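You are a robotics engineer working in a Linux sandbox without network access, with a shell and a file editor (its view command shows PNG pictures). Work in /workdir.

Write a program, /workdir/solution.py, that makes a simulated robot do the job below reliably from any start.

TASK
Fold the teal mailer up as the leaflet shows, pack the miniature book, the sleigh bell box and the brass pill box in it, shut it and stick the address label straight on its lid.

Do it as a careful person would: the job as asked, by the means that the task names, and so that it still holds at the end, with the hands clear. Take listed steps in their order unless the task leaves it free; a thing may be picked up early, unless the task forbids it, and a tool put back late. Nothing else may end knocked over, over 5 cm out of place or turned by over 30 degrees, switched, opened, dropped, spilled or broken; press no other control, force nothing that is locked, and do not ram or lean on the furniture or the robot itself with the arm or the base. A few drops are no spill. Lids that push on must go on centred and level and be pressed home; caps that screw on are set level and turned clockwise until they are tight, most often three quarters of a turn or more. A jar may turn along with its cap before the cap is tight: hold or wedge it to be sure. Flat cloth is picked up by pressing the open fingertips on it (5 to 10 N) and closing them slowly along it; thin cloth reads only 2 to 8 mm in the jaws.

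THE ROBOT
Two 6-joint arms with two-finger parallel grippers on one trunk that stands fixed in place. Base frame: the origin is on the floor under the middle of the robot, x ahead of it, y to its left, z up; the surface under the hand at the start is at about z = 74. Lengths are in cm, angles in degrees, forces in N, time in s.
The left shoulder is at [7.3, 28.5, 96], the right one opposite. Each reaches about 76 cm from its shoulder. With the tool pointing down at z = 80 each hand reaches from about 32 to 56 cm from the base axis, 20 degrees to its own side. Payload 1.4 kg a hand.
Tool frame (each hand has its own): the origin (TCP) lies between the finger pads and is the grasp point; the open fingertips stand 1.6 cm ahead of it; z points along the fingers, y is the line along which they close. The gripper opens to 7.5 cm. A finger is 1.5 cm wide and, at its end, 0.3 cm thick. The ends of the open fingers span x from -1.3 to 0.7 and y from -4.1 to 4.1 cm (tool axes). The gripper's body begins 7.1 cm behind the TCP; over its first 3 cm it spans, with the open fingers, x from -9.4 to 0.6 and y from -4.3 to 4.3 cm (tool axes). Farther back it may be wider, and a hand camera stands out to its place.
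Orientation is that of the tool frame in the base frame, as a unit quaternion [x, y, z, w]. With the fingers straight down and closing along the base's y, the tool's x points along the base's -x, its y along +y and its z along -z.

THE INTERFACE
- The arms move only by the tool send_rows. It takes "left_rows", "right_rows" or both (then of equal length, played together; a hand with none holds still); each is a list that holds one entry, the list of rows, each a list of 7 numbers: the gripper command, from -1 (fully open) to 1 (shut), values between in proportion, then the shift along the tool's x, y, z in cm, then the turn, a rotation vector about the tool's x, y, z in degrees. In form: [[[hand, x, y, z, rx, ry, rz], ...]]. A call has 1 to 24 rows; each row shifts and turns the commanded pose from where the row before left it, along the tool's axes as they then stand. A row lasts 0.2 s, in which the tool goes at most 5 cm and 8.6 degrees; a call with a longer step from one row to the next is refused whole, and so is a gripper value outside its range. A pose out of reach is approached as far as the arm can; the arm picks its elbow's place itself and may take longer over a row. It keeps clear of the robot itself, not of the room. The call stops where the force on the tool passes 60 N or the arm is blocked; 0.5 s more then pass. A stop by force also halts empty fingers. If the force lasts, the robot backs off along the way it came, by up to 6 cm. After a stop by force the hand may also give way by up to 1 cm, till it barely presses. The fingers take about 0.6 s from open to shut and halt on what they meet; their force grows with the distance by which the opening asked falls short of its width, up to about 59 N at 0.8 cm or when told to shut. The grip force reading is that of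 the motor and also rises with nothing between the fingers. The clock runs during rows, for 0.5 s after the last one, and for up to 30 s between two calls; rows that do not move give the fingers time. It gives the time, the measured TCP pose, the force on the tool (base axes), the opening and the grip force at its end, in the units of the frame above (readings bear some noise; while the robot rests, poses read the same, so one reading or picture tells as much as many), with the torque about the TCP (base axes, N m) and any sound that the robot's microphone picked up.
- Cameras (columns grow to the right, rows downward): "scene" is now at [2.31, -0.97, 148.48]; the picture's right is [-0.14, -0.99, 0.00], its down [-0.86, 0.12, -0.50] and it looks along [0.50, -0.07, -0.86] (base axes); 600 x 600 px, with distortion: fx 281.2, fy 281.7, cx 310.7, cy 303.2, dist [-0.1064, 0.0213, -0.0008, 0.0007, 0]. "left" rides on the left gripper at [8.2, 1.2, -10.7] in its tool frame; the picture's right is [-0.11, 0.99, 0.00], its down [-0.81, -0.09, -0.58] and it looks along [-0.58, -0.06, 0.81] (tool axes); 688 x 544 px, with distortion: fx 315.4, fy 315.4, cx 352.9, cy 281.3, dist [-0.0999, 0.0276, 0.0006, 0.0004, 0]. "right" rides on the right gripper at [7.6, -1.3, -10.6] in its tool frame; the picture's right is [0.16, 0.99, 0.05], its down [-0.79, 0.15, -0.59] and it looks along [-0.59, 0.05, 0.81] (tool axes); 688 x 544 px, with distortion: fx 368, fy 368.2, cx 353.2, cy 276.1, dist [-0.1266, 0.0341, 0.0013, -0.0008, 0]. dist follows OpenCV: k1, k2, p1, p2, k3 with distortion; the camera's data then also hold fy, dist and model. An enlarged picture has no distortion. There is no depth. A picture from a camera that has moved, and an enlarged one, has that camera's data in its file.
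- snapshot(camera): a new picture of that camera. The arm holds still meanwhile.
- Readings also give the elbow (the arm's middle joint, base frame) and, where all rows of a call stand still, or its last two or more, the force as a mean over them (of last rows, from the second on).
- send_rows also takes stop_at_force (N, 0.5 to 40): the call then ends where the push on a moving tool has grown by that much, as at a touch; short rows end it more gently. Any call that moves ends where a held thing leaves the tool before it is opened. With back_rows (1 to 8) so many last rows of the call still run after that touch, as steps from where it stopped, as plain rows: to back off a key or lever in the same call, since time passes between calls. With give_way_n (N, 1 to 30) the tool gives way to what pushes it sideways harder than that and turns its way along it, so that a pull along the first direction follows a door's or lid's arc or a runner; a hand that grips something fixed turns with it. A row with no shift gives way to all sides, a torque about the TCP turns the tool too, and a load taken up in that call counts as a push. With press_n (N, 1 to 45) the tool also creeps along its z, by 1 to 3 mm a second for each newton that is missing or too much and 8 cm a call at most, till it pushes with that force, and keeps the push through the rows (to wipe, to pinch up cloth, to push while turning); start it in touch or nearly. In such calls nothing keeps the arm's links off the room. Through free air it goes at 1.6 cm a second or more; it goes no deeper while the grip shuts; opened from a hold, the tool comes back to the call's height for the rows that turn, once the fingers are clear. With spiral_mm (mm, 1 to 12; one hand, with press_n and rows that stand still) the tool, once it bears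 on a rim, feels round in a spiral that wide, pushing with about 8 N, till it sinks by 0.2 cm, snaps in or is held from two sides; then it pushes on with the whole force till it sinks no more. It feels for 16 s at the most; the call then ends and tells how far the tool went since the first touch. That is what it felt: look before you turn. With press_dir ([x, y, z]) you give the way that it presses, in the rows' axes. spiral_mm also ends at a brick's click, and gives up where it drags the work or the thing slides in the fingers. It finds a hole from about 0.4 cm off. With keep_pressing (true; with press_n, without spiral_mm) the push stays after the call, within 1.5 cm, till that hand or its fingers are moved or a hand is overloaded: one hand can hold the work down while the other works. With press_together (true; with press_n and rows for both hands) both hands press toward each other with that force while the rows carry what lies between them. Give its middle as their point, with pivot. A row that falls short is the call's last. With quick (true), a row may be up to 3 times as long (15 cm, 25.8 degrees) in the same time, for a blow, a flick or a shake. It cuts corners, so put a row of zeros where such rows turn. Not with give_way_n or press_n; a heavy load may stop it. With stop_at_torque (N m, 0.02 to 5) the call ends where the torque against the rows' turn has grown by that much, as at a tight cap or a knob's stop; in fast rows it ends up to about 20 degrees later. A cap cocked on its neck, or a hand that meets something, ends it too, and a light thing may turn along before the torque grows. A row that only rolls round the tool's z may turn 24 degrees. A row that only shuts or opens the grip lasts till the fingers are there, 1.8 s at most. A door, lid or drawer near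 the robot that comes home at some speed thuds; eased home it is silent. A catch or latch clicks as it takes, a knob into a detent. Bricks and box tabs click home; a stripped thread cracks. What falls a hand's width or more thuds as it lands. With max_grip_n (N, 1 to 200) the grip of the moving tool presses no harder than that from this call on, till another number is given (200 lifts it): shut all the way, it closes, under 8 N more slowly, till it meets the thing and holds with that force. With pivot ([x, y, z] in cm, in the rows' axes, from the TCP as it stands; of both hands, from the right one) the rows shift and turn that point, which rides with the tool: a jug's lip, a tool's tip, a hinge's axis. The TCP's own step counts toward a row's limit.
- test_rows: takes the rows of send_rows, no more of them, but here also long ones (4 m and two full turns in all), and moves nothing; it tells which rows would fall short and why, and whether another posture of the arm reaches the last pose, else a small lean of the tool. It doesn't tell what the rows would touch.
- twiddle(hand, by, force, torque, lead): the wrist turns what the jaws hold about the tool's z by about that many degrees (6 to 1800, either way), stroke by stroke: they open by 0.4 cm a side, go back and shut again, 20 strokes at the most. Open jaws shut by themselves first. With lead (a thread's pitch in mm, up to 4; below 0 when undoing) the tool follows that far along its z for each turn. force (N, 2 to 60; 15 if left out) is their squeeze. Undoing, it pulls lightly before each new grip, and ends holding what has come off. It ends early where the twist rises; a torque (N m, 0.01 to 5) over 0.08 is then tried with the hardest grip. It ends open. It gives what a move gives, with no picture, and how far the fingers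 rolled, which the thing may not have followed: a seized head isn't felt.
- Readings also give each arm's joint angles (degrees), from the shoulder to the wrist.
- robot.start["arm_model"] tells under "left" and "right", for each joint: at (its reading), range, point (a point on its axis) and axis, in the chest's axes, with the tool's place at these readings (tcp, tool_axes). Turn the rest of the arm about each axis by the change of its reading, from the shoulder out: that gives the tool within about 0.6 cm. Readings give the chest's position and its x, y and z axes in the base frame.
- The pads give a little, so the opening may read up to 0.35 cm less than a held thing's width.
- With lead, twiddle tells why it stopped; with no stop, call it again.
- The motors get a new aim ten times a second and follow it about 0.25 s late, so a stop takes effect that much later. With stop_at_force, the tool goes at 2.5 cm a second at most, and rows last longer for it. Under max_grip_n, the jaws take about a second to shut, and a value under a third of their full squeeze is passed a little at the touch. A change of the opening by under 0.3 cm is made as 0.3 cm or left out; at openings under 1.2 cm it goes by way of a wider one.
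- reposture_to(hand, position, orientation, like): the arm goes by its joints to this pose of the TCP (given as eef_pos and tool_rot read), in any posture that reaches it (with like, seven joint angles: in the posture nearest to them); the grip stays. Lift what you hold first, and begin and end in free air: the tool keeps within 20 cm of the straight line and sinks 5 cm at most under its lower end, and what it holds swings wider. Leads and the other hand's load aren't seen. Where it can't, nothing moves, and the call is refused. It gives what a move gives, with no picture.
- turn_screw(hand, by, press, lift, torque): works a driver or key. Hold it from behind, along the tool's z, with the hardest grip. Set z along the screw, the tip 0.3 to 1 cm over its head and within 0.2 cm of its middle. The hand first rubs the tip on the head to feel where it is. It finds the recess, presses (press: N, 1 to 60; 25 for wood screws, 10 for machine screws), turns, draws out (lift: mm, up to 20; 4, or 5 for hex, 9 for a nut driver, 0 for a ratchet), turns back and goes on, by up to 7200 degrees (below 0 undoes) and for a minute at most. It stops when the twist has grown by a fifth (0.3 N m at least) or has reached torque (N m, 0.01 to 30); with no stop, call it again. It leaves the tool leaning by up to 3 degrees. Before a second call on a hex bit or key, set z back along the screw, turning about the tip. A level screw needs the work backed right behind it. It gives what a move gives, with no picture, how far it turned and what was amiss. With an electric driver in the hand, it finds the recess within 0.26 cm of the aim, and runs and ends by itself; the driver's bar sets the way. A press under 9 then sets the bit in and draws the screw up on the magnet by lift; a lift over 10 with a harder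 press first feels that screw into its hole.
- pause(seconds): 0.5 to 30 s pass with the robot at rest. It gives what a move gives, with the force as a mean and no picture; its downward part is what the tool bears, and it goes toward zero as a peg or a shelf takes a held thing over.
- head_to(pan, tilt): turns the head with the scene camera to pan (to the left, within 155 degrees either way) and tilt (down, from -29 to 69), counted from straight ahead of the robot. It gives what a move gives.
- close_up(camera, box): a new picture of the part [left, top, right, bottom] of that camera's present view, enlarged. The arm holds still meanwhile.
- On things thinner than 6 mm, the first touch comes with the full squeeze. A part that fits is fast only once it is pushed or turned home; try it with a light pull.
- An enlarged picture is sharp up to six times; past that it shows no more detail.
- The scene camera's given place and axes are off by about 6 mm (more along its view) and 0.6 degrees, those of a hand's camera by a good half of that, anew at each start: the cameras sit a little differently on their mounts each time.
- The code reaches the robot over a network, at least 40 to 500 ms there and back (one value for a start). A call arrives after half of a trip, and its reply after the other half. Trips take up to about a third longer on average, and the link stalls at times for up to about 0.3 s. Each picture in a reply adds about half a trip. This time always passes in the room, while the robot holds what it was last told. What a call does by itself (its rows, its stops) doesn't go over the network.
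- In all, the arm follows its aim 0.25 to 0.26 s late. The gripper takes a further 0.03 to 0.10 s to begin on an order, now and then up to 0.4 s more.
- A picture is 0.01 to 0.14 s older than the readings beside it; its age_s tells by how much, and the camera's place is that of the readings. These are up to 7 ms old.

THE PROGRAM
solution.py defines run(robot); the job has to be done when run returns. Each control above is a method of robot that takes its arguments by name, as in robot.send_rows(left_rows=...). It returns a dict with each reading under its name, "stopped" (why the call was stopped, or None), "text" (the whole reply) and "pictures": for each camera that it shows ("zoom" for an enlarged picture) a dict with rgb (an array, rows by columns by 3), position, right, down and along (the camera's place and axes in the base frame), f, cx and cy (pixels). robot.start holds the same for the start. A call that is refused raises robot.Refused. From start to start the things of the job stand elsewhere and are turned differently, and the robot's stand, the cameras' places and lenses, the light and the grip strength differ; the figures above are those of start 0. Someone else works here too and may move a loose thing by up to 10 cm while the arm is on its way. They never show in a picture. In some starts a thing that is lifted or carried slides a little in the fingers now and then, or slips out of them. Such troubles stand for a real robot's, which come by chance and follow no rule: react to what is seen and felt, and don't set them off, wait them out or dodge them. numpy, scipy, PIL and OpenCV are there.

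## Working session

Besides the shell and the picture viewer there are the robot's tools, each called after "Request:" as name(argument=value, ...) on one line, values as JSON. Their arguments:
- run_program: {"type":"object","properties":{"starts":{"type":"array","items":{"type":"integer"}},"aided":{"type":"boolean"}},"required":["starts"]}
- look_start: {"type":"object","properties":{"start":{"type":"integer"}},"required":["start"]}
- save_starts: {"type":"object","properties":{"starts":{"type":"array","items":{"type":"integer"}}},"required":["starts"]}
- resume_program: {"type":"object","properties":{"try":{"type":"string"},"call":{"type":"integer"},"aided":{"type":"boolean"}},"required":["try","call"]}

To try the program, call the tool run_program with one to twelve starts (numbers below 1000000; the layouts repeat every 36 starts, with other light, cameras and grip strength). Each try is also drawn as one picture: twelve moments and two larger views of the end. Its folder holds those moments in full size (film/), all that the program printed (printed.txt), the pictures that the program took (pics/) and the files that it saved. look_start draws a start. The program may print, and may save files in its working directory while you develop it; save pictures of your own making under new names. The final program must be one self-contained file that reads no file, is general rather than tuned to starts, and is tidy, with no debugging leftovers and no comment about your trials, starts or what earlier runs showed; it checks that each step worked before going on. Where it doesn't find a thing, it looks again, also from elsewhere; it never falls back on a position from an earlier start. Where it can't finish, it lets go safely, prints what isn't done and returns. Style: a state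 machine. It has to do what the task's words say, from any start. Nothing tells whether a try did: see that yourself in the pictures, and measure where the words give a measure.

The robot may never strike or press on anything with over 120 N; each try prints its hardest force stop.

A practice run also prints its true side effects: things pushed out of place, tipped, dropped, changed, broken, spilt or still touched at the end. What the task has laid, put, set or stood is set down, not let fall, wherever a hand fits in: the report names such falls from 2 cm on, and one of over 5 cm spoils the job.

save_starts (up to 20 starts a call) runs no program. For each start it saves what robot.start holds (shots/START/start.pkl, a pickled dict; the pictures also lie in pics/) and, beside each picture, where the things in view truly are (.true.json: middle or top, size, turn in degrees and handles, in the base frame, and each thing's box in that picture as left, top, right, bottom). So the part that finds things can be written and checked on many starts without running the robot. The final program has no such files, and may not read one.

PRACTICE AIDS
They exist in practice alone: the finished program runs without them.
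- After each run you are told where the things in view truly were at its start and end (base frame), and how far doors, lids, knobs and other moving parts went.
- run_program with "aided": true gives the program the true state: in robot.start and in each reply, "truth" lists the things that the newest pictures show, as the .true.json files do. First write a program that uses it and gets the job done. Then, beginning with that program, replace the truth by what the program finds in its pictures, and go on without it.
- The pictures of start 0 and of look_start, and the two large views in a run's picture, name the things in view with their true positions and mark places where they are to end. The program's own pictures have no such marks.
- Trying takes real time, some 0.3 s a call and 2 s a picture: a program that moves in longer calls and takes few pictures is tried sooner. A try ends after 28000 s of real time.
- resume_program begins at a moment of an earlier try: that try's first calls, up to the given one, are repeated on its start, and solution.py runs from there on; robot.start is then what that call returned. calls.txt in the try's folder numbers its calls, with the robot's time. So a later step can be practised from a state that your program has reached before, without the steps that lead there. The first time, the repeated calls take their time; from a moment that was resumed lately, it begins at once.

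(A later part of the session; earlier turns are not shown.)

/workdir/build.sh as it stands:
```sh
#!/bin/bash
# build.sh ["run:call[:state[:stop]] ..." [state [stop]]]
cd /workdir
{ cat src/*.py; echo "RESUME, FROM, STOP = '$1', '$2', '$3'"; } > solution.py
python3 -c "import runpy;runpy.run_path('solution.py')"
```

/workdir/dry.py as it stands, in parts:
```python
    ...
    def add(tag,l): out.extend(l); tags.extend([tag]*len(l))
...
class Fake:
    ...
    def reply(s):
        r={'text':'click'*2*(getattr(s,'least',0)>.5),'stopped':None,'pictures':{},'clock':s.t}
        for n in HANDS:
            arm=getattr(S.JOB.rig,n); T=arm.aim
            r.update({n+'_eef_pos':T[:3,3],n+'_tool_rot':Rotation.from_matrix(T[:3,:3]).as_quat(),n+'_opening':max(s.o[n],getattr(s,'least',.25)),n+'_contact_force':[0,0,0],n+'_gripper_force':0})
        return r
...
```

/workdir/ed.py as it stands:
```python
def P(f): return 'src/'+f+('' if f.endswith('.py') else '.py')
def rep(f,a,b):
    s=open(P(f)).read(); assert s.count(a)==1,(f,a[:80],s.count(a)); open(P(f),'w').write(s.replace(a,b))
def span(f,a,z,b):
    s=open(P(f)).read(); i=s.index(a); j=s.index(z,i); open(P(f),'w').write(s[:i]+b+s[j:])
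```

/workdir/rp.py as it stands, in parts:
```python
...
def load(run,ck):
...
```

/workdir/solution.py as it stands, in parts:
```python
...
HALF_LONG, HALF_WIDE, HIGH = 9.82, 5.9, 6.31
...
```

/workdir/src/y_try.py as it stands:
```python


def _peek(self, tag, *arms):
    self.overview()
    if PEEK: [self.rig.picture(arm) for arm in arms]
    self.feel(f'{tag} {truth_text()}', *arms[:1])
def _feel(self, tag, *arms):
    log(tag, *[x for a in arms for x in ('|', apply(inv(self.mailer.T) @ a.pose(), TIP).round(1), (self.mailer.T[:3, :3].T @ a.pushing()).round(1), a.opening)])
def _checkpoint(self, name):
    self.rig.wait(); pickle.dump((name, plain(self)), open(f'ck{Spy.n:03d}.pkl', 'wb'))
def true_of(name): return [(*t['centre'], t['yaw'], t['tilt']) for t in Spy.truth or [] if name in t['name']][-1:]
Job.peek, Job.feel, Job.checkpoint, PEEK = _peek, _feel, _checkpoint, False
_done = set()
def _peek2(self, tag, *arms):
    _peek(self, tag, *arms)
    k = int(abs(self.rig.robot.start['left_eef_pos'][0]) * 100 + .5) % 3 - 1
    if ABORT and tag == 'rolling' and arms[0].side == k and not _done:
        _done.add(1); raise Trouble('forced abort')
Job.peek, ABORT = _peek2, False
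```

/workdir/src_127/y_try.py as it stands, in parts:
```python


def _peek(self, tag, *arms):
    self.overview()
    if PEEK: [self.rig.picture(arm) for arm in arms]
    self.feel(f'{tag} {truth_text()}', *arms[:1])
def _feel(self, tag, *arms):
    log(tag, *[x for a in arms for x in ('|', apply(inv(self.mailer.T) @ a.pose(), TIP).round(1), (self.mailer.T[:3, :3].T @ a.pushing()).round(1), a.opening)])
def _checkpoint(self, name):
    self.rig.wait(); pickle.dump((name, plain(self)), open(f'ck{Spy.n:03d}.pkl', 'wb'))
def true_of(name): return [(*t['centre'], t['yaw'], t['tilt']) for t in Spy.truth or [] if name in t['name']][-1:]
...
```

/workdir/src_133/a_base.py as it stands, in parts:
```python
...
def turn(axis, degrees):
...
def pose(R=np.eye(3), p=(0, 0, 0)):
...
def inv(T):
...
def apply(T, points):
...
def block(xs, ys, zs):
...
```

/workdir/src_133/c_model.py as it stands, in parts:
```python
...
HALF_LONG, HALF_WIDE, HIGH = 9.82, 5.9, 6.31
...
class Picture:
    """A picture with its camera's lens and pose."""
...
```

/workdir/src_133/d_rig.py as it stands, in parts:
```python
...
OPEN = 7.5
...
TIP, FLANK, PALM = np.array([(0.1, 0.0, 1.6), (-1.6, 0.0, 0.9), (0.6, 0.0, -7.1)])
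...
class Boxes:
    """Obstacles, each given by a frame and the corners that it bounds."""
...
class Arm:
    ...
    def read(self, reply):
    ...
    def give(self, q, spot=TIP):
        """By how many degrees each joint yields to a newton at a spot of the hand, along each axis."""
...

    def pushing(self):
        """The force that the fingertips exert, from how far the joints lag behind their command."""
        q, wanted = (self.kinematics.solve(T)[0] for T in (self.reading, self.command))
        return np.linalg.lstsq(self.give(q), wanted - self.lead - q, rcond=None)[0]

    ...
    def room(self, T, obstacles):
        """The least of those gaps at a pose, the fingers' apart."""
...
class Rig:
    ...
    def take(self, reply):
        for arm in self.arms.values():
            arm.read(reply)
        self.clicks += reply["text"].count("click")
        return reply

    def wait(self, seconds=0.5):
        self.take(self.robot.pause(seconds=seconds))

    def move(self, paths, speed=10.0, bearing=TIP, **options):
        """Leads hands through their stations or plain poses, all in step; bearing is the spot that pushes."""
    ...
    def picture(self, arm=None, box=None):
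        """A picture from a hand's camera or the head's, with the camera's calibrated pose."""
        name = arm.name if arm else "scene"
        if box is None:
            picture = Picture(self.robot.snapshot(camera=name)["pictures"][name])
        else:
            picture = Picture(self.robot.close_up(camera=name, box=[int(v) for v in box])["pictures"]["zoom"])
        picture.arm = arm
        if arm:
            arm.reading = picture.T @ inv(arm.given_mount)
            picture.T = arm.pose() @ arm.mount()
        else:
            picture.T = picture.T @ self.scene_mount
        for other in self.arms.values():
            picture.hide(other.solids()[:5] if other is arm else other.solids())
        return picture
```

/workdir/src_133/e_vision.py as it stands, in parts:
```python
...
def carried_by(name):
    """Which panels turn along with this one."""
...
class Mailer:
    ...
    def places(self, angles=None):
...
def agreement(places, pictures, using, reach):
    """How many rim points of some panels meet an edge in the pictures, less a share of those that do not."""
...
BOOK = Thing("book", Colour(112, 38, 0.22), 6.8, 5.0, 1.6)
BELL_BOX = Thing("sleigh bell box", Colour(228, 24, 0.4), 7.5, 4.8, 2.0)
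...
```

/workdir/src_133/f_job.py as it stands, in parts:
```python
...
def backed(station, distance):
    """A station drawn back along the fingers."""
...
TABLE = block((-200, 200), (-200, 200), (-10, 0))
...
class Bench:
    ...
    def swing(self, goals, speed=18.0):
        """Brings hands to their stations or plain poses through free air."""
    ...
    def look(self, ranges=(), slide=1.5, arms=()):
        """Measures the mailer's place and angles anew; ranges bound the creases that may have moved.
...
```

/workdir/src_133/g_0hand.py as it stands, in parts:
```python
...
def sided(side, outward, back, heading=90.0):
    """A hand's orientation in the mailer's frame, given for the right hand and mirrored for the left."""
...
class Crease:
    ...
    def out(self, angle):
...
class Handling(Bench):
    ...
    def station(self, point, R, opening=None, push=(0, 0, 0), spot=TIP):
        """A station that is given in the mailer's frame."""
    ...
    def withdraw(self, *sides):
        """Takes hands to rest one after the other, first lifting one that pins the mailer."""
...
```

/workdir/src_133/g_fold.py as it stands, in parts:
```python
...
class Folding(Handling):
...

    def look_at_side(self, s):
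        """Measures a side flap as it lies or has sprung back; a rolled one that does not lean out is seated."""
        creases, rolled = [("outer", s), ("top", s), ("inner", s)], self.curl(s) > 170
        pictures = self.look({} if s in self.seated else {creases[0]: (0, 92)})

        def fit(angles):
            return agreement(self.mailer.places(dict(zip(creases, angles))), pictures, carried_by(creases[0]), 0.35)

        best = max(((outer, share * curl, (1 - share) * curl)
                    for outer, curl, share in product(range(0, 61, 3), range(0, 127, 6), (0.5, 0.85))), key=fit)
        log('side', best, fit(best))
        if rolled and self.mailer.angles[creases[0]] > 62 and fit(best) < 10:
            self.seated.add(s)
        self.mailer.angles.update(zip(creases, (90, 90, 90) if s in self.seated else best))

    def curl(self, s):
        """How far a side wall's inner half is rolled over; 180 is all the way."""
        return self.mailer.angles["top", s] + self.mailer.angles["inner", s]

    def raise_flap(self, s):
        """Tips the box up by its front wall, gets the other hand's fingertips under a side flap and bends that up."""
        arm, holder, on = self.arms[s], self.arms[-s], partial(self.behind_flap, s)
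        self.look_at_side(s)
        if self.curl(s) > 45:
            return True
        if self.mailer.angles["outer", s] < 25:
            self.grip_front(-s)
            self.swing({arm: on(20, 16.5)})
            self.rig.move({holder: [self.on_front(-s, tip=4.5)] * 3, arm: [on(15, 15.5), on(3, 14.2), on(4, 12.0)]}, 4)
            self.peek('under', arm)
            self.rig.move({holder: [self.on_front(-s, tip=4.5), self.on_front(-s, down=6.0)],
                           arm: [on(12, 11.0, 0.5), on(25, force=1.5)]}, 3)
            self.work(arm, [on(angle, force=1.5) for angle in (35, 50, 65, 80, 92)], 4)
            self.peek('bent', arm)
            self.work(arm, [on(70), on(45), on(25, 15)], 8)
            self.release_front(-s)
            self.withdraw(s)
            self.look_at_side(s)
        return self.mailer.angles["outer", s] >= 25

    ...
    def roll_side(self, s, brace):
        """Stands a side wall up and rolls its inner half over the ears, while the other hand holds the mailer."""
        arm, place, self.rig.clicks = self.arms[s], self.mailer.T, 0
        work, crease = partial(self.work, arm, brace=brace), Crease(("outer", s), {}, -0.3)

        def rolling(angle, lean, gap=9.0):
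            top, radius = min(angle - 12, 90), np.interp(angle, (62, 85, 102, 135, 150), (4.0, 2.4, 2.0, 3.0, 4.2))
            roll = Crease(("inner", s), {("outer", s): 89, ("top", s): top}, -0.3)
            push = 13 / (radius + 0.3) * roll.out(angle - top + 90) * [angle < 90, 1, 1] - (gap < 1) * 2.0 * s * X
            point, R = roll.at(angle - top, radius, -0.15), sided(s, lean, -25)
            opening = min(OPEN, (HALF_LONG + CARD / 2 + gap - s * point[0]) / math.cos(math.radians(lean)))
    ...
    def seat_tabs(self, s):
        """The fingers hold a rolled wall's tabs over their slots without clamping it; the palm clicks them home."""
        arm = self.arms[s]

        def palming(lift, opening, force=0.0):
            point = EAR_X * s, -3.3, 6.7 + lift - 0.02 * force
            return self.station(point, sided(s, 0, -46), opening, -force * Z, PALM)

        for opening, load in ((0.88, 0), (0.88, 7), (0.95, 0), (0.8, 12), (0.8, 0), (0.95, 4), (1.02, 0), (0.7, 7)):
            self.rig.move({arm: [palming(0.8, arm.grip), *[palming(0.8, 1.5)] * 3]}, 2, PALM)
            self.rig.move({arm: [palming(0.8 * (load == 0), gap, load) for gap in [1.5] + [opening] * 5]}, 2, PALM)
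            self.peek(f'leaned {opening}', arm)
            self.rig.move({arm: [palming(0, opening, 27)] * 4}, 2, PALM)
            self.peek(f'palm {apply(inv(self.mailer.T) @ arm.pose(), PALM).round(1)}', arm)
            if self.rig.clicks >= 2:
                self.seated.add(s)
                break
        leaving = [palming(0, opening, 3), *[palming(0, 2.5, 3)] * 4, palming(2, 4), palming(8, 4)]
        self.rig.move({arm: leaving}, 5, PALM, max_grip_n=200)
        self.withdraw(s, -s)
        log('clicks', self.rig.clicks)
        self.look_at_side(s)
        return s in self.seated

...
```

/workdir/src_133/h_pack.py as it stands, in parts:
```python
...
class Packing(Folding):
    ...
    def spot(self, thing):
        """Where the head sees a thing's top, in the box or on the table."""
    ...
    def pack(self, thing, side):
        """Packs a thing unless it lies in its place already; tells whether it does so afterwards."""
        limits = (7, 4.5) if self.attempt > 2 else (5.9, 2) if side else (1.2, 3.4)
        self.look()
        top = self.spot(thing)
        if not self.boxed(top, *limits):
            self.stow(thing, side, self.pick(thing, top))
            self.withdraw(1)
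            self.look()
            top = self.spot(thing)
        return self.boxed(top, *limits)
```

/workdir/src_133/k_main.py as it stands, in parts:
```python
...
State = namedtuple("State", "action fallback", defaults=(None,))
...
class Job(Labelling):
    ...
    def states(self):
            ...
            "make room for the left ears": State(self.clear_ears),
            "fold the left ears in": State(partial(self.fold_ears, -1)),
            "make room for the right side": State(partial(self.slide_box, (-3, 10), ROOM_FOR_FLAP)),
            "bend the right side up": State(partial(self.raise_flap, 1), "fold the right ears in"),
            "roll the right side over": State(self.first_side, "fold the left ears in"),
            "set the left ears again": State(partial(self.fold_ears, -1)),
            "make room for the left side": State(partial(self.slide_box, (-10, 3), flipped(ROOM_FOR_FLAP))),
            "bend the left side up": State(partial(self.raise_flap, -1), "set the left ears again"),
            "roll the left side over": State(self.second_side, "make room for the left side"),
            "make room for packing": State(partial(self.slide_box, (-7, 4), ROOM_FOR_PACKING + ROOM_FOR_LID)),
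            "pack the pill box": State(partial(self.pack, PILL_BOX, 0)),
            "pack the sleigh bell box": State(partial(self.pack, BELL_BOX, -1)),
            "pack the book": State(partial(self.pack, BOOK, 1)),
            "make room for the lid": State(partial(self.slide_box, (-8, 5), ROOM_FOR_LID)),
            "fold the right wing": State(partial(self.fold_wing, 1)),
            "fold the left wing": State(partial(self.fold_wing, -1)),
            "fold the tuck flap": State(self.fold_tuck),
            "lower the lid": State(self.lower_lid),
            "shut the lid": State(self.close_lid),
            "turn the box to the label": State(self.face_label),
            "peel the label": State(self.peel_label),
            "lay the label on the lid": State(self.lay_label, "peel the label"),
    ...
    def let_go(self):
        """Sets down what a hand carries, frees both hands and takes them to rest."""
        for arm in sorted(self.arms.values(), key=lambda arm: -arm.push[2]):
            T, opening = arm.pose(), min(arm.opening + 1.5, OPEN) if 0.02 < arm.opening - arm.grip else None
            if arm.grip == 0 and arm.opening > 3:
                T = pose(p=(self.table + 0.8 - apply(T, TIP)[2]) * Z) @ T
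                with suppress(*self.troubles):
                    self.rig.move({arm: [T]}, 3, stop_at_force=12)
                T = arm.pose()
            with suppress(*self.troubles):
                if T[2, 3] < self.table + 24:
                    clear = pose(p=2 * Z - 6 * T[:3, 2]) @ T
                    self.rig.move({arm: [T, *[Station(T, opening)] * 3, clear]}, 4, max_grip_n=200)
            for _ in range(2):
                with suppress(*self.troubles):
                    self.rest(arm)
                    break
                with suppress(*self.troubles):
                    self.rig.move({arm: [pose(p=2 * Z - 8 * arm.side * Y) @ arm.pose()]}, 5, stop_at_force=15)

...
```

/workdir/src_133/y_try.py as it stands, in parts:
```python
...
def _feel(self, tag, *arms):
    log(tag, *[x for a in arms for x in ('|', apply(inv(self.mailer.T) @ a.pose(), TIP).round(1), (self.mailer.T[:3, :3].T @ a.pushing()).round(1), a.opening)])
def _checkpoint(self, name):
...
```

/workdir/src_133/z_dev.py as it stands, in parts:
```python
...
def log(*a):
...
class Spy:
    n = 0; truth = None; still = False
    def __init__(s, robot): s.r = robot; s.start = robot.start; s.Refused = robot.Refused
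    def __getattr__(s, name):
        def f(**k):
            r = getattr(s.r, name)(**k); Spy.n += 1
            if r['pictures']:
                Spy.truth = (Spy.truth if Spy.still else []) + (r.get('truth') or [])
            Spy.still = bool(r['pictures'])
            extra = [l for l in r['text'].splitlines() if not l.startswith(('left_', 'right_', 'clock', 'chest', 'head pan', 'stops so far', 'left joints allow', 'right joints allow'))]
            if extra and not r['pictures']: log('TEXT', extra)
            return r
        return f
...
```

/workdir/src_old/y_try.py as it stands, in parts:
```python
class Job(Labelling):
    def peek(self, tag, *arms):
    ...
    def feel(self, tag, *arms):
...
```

```bash
cd /workdir; grep -h "click" runs/126*/log.txt | grep TEXT | cut -c1-220 | sed -E 's/^\[[0-9]+\] //' | sed -E 's/[0-9.]+/N/g' | sort | uniq -c | sort -rn | head -5;  python3 - <<'E'
import re,glob,collections
c=collections.Counter()
for f in sorted(glob.glob('runs/11[7-9]*/log.txt')+glob.glob('runs/12[2-6]*/log.txt')):
    L=open(f).read().splitlines()
    for i,l in enumerate(L):
        if 'TEXT' in l and 'click' in l:
            nxt=next((x for x in L[i+1:] if 'TEXT' not in x),'')
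            w=nxt.split()[1:3]; c[w[0]]+=1
            if w[0]!='palm' or 'stopped' in l: print(f[5:-8],re.findall(r'row \d+',l),re.sub(' +',' ',nxt)[:130])
print(c)
E
python3 - <<'E'
import pickle
for run,n in (('126_start38',383),('126_start40',0)):
    import glob
    fs=sorted(glob.glob(f'/workdir/runs/{run}/p*_s.pk'))
    for f in ([x for x in fs if f'p{n}' in x]+fs[-1:]):
        t=pickle.load(open(f,'rb'))['truth']
        print(f[-22:],[(x['name'][12:],x['now']) for x in t if 'wall' in x['name'] and 'teal' in x['name']][:8])
print([x for x in t if x['name'] in('teal mailer','teal mailer right inner wall')][:2])
E
```

```text
     18 TEXT ['heard: click, click']
      3 TEXT ['heard: click, click', 'stopped in row N (left hand): the held thing left the tool; the commanded pose is now the measured one']
      2 TEXT ['heard: click, click', 'stopped in row N (right hand): the held thing left the tool; the commanded pose is now the measured one']
117_start1 [] [391] leaned 0.95 @43.5,-2.4,-89 | [9.4 2.8 1.2] [ 0.6 -1.2 2.2] 1.06
117_start12 ['row 14'] [342] palm [ 9.4 -4.4 6.9] FEl=105 Tr=81 Ir=100 @42.3,-3.1,-91 | [9.3 2.1 1. ] [-0.1 -0.9 1. ] 0.87
117_start14 [] [379] leaned 0.95 Tr=80 Ir=100 @39.3,9.9,-89 | [9.3 3.2 1.8] [ 0.1 0.2 -0.3] 0.94
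117_start27 [] [337] leaned 0.95 FEl=116 BEl=122 @40.6,-4.7,-86 | [9. 3.2 1.5] [ 1. -2.1 2.7] 0.99
117_start27 [] [395] leaned 0.88 Tl=81 Il=99 @40.5,-16.6,-91 | [-9.2 3.2 1.7] [-0.9 0. 0.9] 0.99
117_start28 [] [384] squeezed Tl=80 Il=101 @41.2,-7.4,-91 | [-9.4 -0.4 0.6] [-1. -1. 1.7] 0.87
117_start32 [] [375] leaned 0.88 FEl=108 BEl=106 Tr=80 Ir=100 @41.5,2.6,-89 | [8.3 2.7 1.8] [ 1.6 2. -0.8] 0.98
117_start32 [] [433] leaned 0.88 Tl=80 Il=100 Tr=81 Ir=98 @40.6,-7.5,-89 | [-9.8 3.2 1.8] [ 0.4 0.5 -0.9] 0.97
117_start34 ['row 14'] [366] palm [ 9.5 -3.9 7.1] Tr=81 Ir=99 @41.1,-11.7,-91 | [9.5 2.7 1.4] [-0.3 -0.9 1.1] 0.85
118_start1 [] [347] leaned 0.95 FEl=105 BEl=106 @40.7,-2.6,-90 | [9.4 3. 1.6] [-0.5 0.3 -0.1] 0.9
118_start12 [] [469] leaned 1.02 @42.5,-3.7,-91 | [9.5 3.1 1.6] [ 0.1 -0.7 0.7] 1.08
118_start12 [] [539] leaned 0.95 @41.4,-15.8,-90 | [-9.6 2.7 1.6] [ 0.4 1.2 -0.9] 0.94
118_start19 [] [424] leaned 0.95 @41.8,-10.4,-91 | [-9.4 2.7 1.3] [-0.3 0.3 0.4] 1.28
118_start2 [] [392] leaned 0.88 Tl=82 Il=99 @39.8,-11.8,-85 | [-9.2 3.1 1.7] [-0.3 0.1 0.3] 0.99
118_start20 [] [398] leaned 0.88 Tl=82 Il=99 @39.8,-8.4,-91 | [-9.2 3. 1.6] [ 0.4 0.7 -1.3] 0.86
118_start26 [] [356] leaned 1.02 FEl=101 Tr=83 Ir=98 @42.2,2.7,-85 | [7.1 3. 2.3] [-1.2 1.8 -2.6] 0.89
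118_start28 [] [411] leaned 0.95 @41.6,-7.1,-91 | [-9.4 3.1 1.6] [ 0.3 0.2 -0. ] 0.99
118_start31 [] [352] leaned 1.02 FEl=98 @38.4,16.6,-88 | [9.5 3.2 1.5] [-0.2 -0.2 0.6] 0.99
118_start4 ['row 14'] [385] palm [-9.3 -3.9 7.1] Tl=83 Il=98 @39.8,-8.8,-90 | [-9.4 2.7 1.4] [-0.1 -0.8 1.1] 0.87
119_start0 [] [338] leaned 0.88 FEl=100 BEl=101 Tr=82 Ir=99 @42.6,-2.2,-90 | [9.7 2.9 1.1] [ 0.1 5.9 -11.2] 1.08
119_start0 ['row 13'] [405] palm [-9.3 -4.3 6.7] @41.9,-9.8,-91 | [-9.3 2.3 1. ] [-0.5 0.6 -5.7] 0.85
119_start10 [] [441] leaned 0.88 BEl=97 @41.3,-6.5,-91 | [9.6 2.9 1.2] [ -0.6 7.6 -13.7] 0.99
119_start10 ['row 6'] [515] leaned 0.88 Tl=81 Il=100 @39.9,-18.4,-91 | [-9.6 3.2 1.4] [ 0.4 3.5 -8.4] 0.86
119_start13 ['row 13'] [425] palm [-9.6 -3.8 6.9] @40.1,0.9,-90 | [-9.7 2.9 1.3] [-0.4 -1.1 -5.1] 0.86
119_start2 ['row 11'] [454] palm [ 9.6 -4.2 6.1] Tr=82 Ir=98 @39.9,-2.1,-89 | [9.6 2.2 0.2] [ -0.2 11.4 -30.5] 0.87
119_start2 [] [517] leaned 0.88 Tl=81 Il=99 Tr=82 Ir=97 @39.8,-11.9,-85 | [-9.3 3.2 1.9] [-0.3 0.1 -0.2] 0.99
119_start25 ['row 8'] [441] palm [ 9.6 -4.2 6. ] Tr=80 Ir=100 @39.3,7.8,-85 | [9.7 2.3 0.3] [ -0.1 9.2 -28.4] 0.85
119_start25 [] [510] leaned 0.88 Tr=80 Ir=99 @38.7,-8.5,-89 | [-9.5 3. 1.3] [ 0.8 4.8 -10.4] 0.85
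119_start7 [] [502] leaned 0.88 @42.0,-6.1,-95 | [-10. 2.4 1.9] [ 1.7 5.3 -5.4] 0.97
119_start9 [] [333] leaned 0.88 Tr=80 Ir=100 @40.4,13.0,-89 | [9.5 3.1 1.5] [ 0. -0.3 0.7] 0.94
122_start12 [] [454] leaned 0.8 BEl=80 @42.7,-2.6,-88 | [9.2 2.7 0.8] [ 0.3 7.3 -14.9] 0.97
122_start13 [] [414] leaned 0.88 FEl=97 Tr=82 Ir=99 @39.6,10.6,-90 | [9.2 3.3 1.5] [-0.3 0.4 -1.1] 0.86
122_start25 [] [451] leaned 0.88 @39.0,6.9,-86 | [9.5 2.9 1.2] [ -0.7 5.3 -10.5] 0.97
122_start33 [] [538] leaned 0.88 FEl=100 Tr=81 Ir=99 @40.0,1.6,-96 | [9.5 3.2 1.8] [ 0.2 -0.5 0.2] 0.88
122_start62 [] [429] leaned 0.88 BEl=82 Tr=81 Ir=99 @40.0,-2.3,-90 | [9.3 3. 1.7] [ 0.1 1.3 -0.9] 0.94
122_start7 [] [426] leaned 0.88 FEl=120 BEl=119 Tr=82 Ir=98 @39.3,-0.9,-91 | [9.1 2.9 1.2] [ 0.2 6.4 -12.1] 0.97
123_start12 [] [464] leaned 0.88 @40.8,-15.2,-90 | [-9.7 3.2 1.5] [ 0.5 3.2 -9.1] 1.01
123_start133 [] [483] leaned 0.88 Tl=83 Il=97 @39.2,-8.3,-90 | [-9.5 2.9 1.3] [ 0.8 6. -11. ] 0.94
123_start137 [] [473] squeezed FEl=77 BEl=75 Tr=81 Ir=99 @39.1,1.8,-94 tilt1 | [ 9.9 -0.6 1.1] [-0.1 0.9 -2. ] 0.87
123_start137 ['row 5'] [596] leaned 0.88 Tl=80 Il=100 Tr=83 @41.7,-8.1,-83 | [-9.8 3.5 1.9] [ 0.5 -0.2 -0.2] 0.84
123_start147 [] [357] leaned 0.88 Tr=80 Ir=100 @40.6,-0.1,-89 | [9.6 3.2 1.6] [ -0.7 5.9 -13.1] 0.93
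123_start147 [] [456] leaned 0.88 Tl=81 Il=99 @40.4,-8.0,-89 | [-9.4 3.1 1.9] [-0.3 0.3 -0.7] 0.93
123_start150 [] [404] leaned 0.88 @40.2,8.4,-90 | [9.5 2.9 1.1] [-1. 4.6 -9.6] 0.99
123_start161 [] [327] leaned 0.88 BEl=83 Tr=83 Ir=98 @42.4,4.0,-89 | [9.5 2.9 1.1] [ -0.4 5.3 -10.3] 0.92
123_start161 [] [420] leaned 0.88 @41.5,-2.2,-90 | [-9.5 2.9 1.1] [ 0.8 5.5 -10.8] 1.06
123_start165 [] [371] leaned 0.88 FEl=76 BEl=81 @42.8,0.4,-89 | [9.7 2.9 1.2] [ -1.1 6.2 -12. ] 1.05
123_start165 [] [474] leaned 0.88 Tl=83 Il=97 @41.6,-11.7,-91 | [-9.4 2.5 1.1] [ 0. 5.3 -9.9] 0.97
123_start33 [] [341] squeezed Tr=80 Ir=100 @42.7,1.1,-84 | [8.7 0.5 2.2] [ 0.1 0.8 -5.8] 0.98
125_start171 [] [534] leaned 0.88 @40.4,-6.0,-90 | [9.5 3.3 1.8] [ 0.3 -0.4 0.3] 1.01
126_start133 [] [484] leaned 0.88 FEl=83 @40.7,6.8,-85 | [9.5 3. 1.1] [-0.6 4.1 -9.7] 1.02
126_start137 [] [366] leaned 0.88 Tr=82 Ir=99 @42.9,2.2,-93 | [9.5 3.1 1.9] [ 0.7 0.2 -0.7] 0.93
126_start137 [] [477] leaned 0.88 Tl=81 Il=100 @41.2,-9.0,-88 | [-9.8 3.4 2. ] [ 0. 0.5 -0.3] 0.93
126_start161 ['row 7'] [330] leaned 0.88 FEl=78 BEl=78 Tr=82 Ir=98 @42.0,4.1,-89 | [9.6 2.8 1.1] [ -0.7 5.8 -10.7] 0.96
126_start161 ['row 14'] [423] palm [-9.3 -3.6 7. ] Tl=81 Il=99 @40.8,-2.4,-90 | [-9.3 3.2 1.5] [-0. -0.7 0.8] 0.86
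126_start171 [] [329] leaned 0.88 Tr=81 Ir=100 @41.1,-5.9,-87 | [9. 3.1 1.6] [ 0.5 -1. 1. ] 0.89
126_start171 ['row 8'] [424] leaned 0.88 Tr=81 Ir=98 @40.9,-17.2,-88 | [-9.6 3.2 1.5] [ 0.1 -0.5 0.6] 0.86
126_start38 [] [445] leaned 0.88 @39.1,-11.9,-91 | [-9.5 2.6 1.1] [ 0.4 5. -10.1] 1.03
126_start40 [] [360] leaned 0.88 Tr=81 Ir=99 @40.7,4.2,-90 | [9.4 2.9 1.9] [ 0.4 1.7 -1.9] 0.93
126_start40 [] [423] leaned 0.88 Tl=81 Il=99 @39.6,-9.9,-90 | [-9.3 3.4 1.7] [-0.5 -0.8 1.3] 0.96
126_start44 ['row 8'] [325] palm [10. -4.1 6.2] FEl=76 BEl=77 Tr=80 Ir=101 @39.6,3.3,-88 | [10.1 2.3 0.4] [ 0.3 10.9 -30.2] 0.84
126_start55 [] [383] leaned 0.88 @41.1,3.5,-90 | [9.5 3. 1.3] [-0. -1. 1.1] 0.87
126_start56 [] [435] leaned 0.88 Tl=81 Il=100 Tr=81 Ir=99 @42.0,-8.1,-92 | [-9.3 3. 1.7] [ 0.3 0.6 -1.3] 0.87
126_start67 ['row 8'] [426] leaned 0.88 Tr=83 @39.5,3.6,-90 | [-9.3 3. 1.3] [ 0.3 -1. 1.2] 0.86
Counter({'palm': 60, 'leaned': 51, 'squeezed': 3})
/126_start38/p383_s.pk [('right wall top', 90.1)]
/126_start38/p729_s.pk [('left wall top', 89.7), ('left outer wall', 89.6), ('left inner wall', 89.7)]
/126_start40/p005_s.pk [('left inner wall', 0.0), ('right inner wall', 0.0)]
/126_start40/p006_s.pk [('left inner wall', 0.0), ('right inner wall', 0.0), ('left inner wall', 0.0), ('right inner wall', 0.0)]
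/126_start40/p008_s.pk [('left inner wall', 0.0), ('right inner wall', 0.0)]
/126_start40/p041_s.pk [('left inner wall', 0.0), ('right inner wall', 0.0), ('left wall top', 0.0)]
/126_start40/p074_s.pk [('left inner wall', 0.0), ('right inner wall', 0.0), ('left wall top', 0.0)]
/126_start40/p076_s.pk [('left inner wall', 0.0), ('right inner wall', 0.0), ('left wall top', 0.0)]
/126_start40/p090_s.pk [('left inner wall', 0.0), ('left wall top', 0.0), ('right inner wall', -0.0)]
/126_start40/p092_s.pk [('left inner wall', 0.0), ('left wall top', 0.0), ('right inner wall', -0.0)]
/126_start40/p094_s.pk [('back wall', -0.0), ('left outer wall', -0.0), ('left wall top', 0.0)]
/126_start40/p705_s.pk [('left wall top', 90.6), ('left outer wall', 89.6), ('left inner wall', 88.8)]
[{'name': 'teal mailer', 'centre': [42.9, 5.3, 73.3], 'size': [19.6, 11.8, 0.3], 'yaw': -99.0, 'tilt': 0, 'foot_top_z': [73.1, 73.4]}]
```

```bash
cd /workdir; grep -h -A3 "clicks 2" runs/12[2-6]*/log.txt | grep "\] side" | awk '{print $NF}' | sort -n | tr '\n' ' ' | cut -c1-600; echo; grep -h "\] side" runs/12[2-6]*/log.txt | grep -E "side \((4[5-9]|5)" | awk '{print $NF}' | sort -n | tr '\n' ' '; cat > e.py <<'E'
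from ed import *
rep('d_rig','''    def pushing(self):
        """The force that the fingertips exert, from how far the joints lag behind their command."""''','''    def pushing(self, spot=TIP):
        """The force that a spot of the hand exerts, from how far the joints lag behind their command."""''')
rep('d_rig','np.linalg.lstsq(self.give(q), wanted','np.linalg.lstsq(self.give(q, spot), wanted')
rep('d_rig','''            arm.read(reply)
        self.clicks += reply["text"].count("click")
        return reply
''','''            arm.read(reply)
        return self.hear(reply)

    def hear(self, reply):
        self.clicks += reply["text"].count("click")
        return reply
''')
rep('d_rig','''            picture = Picture(self.robot.snapshot(camera=name)["pictures"][name])
        else:
            picture = Picture(self.robot.close_up(camera=name, box=[int(v) for v in box])["pictures"]["zoom"])
''','''            picture = Picture(self.hear(self.robot.snapshot(camera=name))["pictures"][name])
        else:
            picture = Picture(self.hear(self.robot.close_up(camera=name, box=[*map(int, box)]))["pictures"]["zoom"])
''')
span('g_fold','    def look_at_side','    def curl','''    def look_at_side(self, s):
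        """Measures a side flap as it lies, stays rolled or has sprung back; tells whether it is seated."""
        creases, rolled = [("outer", s), ("top", s), ("inner", s)], self.curl(s) > 170
        pictures = self.look({} if s in self.seated else {creases[0]: (0, 92)})

        def fit(angles):
            return agreement(self.mailer.places(dict(zip(creases, angles))), pictures, carried_by(creases[0]), 0.35)

        best = max(((outer, share * curl, (1 - share) * curl)
                    for outer, curl, share in product(range(0, 61, 3), range(0, 127, 6), (0.5, 0.85))), key=fit)
        log('side', best, fit(best))
        if rolled and self.mailer.angles[creases[0]] > 62 and fit(best) < 10:
            best = 90, 90, 90
        else:
            self.seated.discard(s)
            self.rig.clicks = 0
        self.mailer.angles.update(zip(creases, best))
        return s in self.seated

''')
rep('g_fold','arm, place, self.rig.clicks = self.arms[s], self.mailer.T, 0','arm, place = self.arms[s], self.mailer.T')
rep('g_fold','''            self.rig.move({arm: [palming(0, opening, 27)] * 4}, 2, PALM)
''','''            self.rig.move({arm: [palming(0, opening, 12)]}, 2, PALM)
            excess = np.clip(np.linalg.norm(arm.pushing(PALM)) - 16, 0, 15)
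            self.feel(f'half {arm.pushing(PALM).round(1)}', arm)
            self.rig.move({arm: [palming(0, opening, 27 - excess)] * 4}, 2, PALM)
''')
rep('g_fold','''            if self.rig.clicks >= 2:
                self.seated.add(s)
                break
''','''            if self.rig.clicks >= 2:
                break
''')
rep('g_fold','''        self.look_at_side(s)
        return s in self.seated

    def first_side''','''        return self.look_at_side(s)

    def first_side''')
rep('g_fold','''            best = 90, 90, 90
''','''            best = 90, 90, 90
            if self.rig.clicks >= 2 or self.attempt > 2:
                self.seated.add(s)
''')
rep('g_fold','''has sprung back; tells whether it is seated."""''','''has sprung back, and tells whether it is seated.

        Friction alone can keep it rolled for a while, so its tabs must have clicked or have been pressed many times.
        """''')
rep('k_main','''            "roll the left side over"''','''            "check the right side": State(partial(self.look_at_side, 1), "make room for the right side"),
            "roll the left side over"''')
rep('k_main','''            "make room for the lid"''','''            "clear the way for the wings": State(self.clear_sides),
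            "make room for the lid"''')
rep('k_main','min(arm.opening + 1.5, OPEN) if 0.02 < arm.opening - arm.grip else None','np.clip(arm.opening + 1.5, 4, OPEN) if arm.opening > 0.02 else None')
rep('i_lid','9.3 * s','9.4 * s')
rep('h_pack','(5.9, 2) if side','(7, 2) if side')
open('src/h_pack.py','a').write('''
    def nudge(self, side, y):
        """Slips the shut fingertips down the inside of a side wall and pushes what lies there toward the middle."""
        arm, R = self.rig.right, turn(Y, -side * 19) @ sided(1, 0, -35)

        def at(out, height, force=0.0):
            return self.station((side * out, y, height), R, 0.0, -force * Z)

        self.swing({arm: backed(at(6, HIGH + 2), 5)})
        self.rig.move({arm: [at(7, HIGH), at(8.3, 4), at(8.9, 3), at(8.8, 1.2, 1)]}, 4)
        self.peek('slipped in', arm)
        self.rig.move({arm: [at(7.9 - 0.2 * self.attempt, 0.9, 0.5)] * 3}, 2)
        self.peek('nudged', arm)
        self.rig.move({arm: [at(8.3, 3), at(7, HIGH), backed(at(6, HIGH + 2), 5)]}, 4)
        self.withdraw(1)

    def clear_sides(self):
        """Sees to it that nothing lies so near a side wall that the lid's wing would come down on it."""
        self.look()
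        for thing in (BELL_BOX, BOOK):
            outline = block((-1, 1), (-1, 1), (0,)) * (thing.long / 2, thing.wide / 2, 0)
            x, y, _ = max(apply(inv(self.mailer.T) @ self.spot(thing), outline), key=lambda corner: abs(corner[0]))
            log('corner', thing.name, x, y)
            if abs(x) > 7.85 + 0.15 * self.attempt - TIGHT * (self.attempt == 0):
                self.nudge(np.sign(x), np.clip(y, -2, 1))
                return False
        return True
''')
E
python3 e.py; echo "TIGHT = 0.55" >> src/y_try.py; sed -i 's/            Spy.still = bool(r\[.pictures.\])/&; Spy.F = {h: r.get(h + "_contact_force") for h in HANDS} if "left_contact_force" in r else Spy.F/; s/n = 0; truth = None; still = False/&; F = {}/' src/z_dev.py; sed -i 's/ @ a.pushing()).round(1), a.opening)/ @ a.pushing()).round(1), a.opening, "F%.0f" % np.linalg.norm(Spy.F.get(a.name, 0)))/' src/y_try.py; sed -i "s/            if extra and not r\['pictures'\]: log('TEXT', extra)/&\n            elif 'heard' in r['text']: log('HEARD in picture')/" src/z_dev.py; ./build.sh; cat all.py | head -40
```

```text
-17.5 -17.15 -16.86 -16.45 -16.45 -16.1 -15.9 -15.75 -15.75 -15.75 -15.4 -15.4 -15.4 -15.4 -15.18 -15.05 -15.05 -15.05 -15.05 -15.05 -15.05 -15.05 -14.81 -14.7 -14.7 -14.35 -14.35 -14.35 -14.35 -14.05 -14.0 -13.65 -13.64 -13.3 -13.3 -13.3 -12.95 -12.95 -12.95 -12.95 -12.6 -12.6 -12.6 -12.06 -11.9 

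-14.81 -14.05 -13.64 38.81 47.53 58.56 69.38 69.68 69.93 69.96 71.12 72.34 72.85 73.83 78.65 79.76 81.24 81.66 82.11 82.28 84.97 87.39 87.41 """all.py layouts [first last] : kinematic run of the whole chain on the true layouts"""
from dry import *
import dry,grid
from lay import things
worst=grid.worst; _c=grid._clear
def clear3(Ts,ops,real=True):
    r=_c(Ts,ops,real)
    if real:
        for n in HANDS:
            a,t=spheres(n,Ts[n],ops[n])
            for k,b in S.JOB.fixtures.items():
                d=Boxes([b]).gaps(a[:,:3])-a[:,3]
                if d.min()<r.get('fix',(99,))[0]: r['fix']=(d.min(),n[0]+t[d.argmin()]+'/'+k)
    return r
grid._clear=clear3
def world(n):
    T=things(n); M=T['teal mailer']; dz=74-(M['centre'][2]-.15)
    P=lambda t,z=None:pose(turn(Z,t['yaw']),(*t['centre'][:2],t['centre'][2]+dz if z is None else z))
    j,r=setup(*M['centre'][:2],M['yaw']); r.quiet=True
    s=pickle.load(open(f'shots/{n}/start.pkl','rb')); p=Picture(s['pictures']['scene']); z=74-dz
    for h in HANDS: p.hide(Arm(s,h).solids())
    if 'address label' in T: j.label=P(T['address label'])
    else: j.label=pose(p=dz*Z)@match_label(p,pose(p=(42,28,z+7.5)),36,.4,range(-180,1,10))[0]
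    j.fixtures['feeder']=j.label,np.vstack([FEEDER,LABEL])
    if 'order tray' in T: t=T['order tray']; j.fixtures['tray']=P(t,74),block(*[(-a/2,a/2) for a in t['size'][:2]],(0,2.4))
    C,m=find_carton(p,pose(p=(64,34,z)))
    if m>.45: j.fixtures['carton']=pose(p=dz*Z)@C,CARTON
    K=pickle.load(open('cartons.pkl','rb'))
    if n in K: j.fixtures['carton']=K[n],CARTON
    for a in j.arms.values(): a.pushing=lambda a=a:a.push
    j.is_shut=lambda:(j.swing({j.rig.right: j.station((13.5,-2,5),sided(1,45,0,180),OPEN)}),j.withdraw(1))
    j.look=lambda ranges=(),slide=0,arms=():j.mailer.angles.update(front=88,back=88) if len(arms)==2 else None
    j.look_at_side=lambda s:None; j.find_label=lambda p:True; j.rig.picture=lambda *a,**k:None
    return j,r
def peel(j):
    arm=j.rig.left; at=partial(j.on_label,j.label); j.plan_pinch([j.mailer.T]); j.swing({arm:at(-6,3,4.)})
    j.rig.move({arm:[at(-5,-1.8,4.),at(-3.2,-1.8,4.),at(-2.4,.3,4.),at(-1.8,.35),at(-4,9)]}); j.label_on_lid=lambda:j.mailer.T@ON_LID
W,E,R1,B=grid.W,grid.E,grid.R1,grid.B
AFTER={'crease the':dict(front=22),'raise the front':dict(front=82),"lid's wing":dict(Wr=27),'back wall':dict(W,Wr=5),'right ears':dict(FEr=92,BEr=92),'left ears in':dict(E,front=82,back=81),'right side up':dict(Or=40),'left side up':dict(Ol=40),'right side over':R1,'left side over':B,'right wing':dict(Wr=95),'left wing':dict(Wl=95),'tuck':dict(tuck=51),'lower':dict(lid=35)}
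if __name__=='__main__':
```

```bash
cd /workdir; cat > t.py <<'E'
from rp import *
j=load('118_start34',528)
arm=j.rig.right
for x in (39.5,43,46):
  for y in (-16,-7,4,14):
    j.mailer.T=pose(turn(Z,-90),(x,y,j.table)); out=[]
    for side in (-1,1):
        R=turn(Y,-side*19)@sided(1,0,-35)
        out.append(round(min(arm.room(T,Boxes([(pose(p=j.table*Z),TABLE)])) for yy in (-2,1) for T in (j.station((side*8.8,yy,1),R).pose,backed(j.station((side*6,yy,HIGH+2),R),5).pose)),1))
    print(x,y,*out,end=' | ')
j.mailer.T=np.eye(4)
for side in (-1,1):
  for yy in (-2,1):
    T=j.station((side*8.8,yy,.9),turn(Y,-side*19)@sided(1,0,-35)).pose
    print(side,yy,'flat side',apply(T,(.7,0,-4)).round(1),apply(T,PALM).round(1),'cam',apply(T,arm.camera_at).round(1),'bulge',apply(T,(-6.5,0,-4.4)).round(1),apply(T,(-9.6,0,-4.2)).round(1))
E
python3 t.py
```

```text
39.5 -16 3.6 4.2 | 39.5 -7 3.6 4.2 | 39.5 4 3.6 4.2 | 39.5 14 2.1 1.0 | 43 -16 3.6 4.2 | 43 -7 3.6 4.2 | 43 4 3.6 4.2 | 43 14 3.1 -6.2 | 46 -16 3.6 4.2 | 46 -7 3.6 4.2 | 46 4 3.6 4.2 | 46 14 -3.9 -13.4 | -1 -2 flat side [-7.4 -5.7  4.9] [-6.6 -7.4  7.4] cam [ -6.3 -16.4   5.5] bulge [-6.  -0.   9.1] [-5.4  2.6 10.7]
-1 1 flat side [-7.4 -2.7  4.9] [-6.6 -4.4  7.4] cam [ -6.3 -13.4   5.5] bulge [-6.   3.   9.1] [-5.4  5.6 10.7]
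1 -2 flat side [ 7.4 -5.7  4.9] [ 6.6 -7.4  7.4] cam [  7.9 -16.4   6.1] bulge [ 6.  -0.   9.1] [ 5.4  2.6 10.7]
1 1 flat side [ 7.4 -2.7  4.9] [ 6.6 -4.4  7.4] cam [  7.9 -13.4   6.1] bulge [6.  3.  9.1] [ 5.4  5.6 10.7]
```

```bash
cd /workdir; cat > e.py <<'E'
from ed import *
rep('h_pack','turn(Y, -side * 19) @ sided(1, 0, -35)','turn(Y, -side * 19) @ sided(1, 0, -30 - 4 * y)')
rep('h_pack','7.85 + 0.15 * self.attempt - TIGHT','(7.95, 8.1, 8.3, HALF_LONG)[self.attempt] - TIGHT')
E
python3 e.py; ./build.sh; python3 rp.py 118_start34 528 "nudge(-1,-2)"; python3 -m pyflakes solution.py 2>&1 | head
```

```text
  peek slipped in
  peek nudged
python3.13: No module named pyflakes
```

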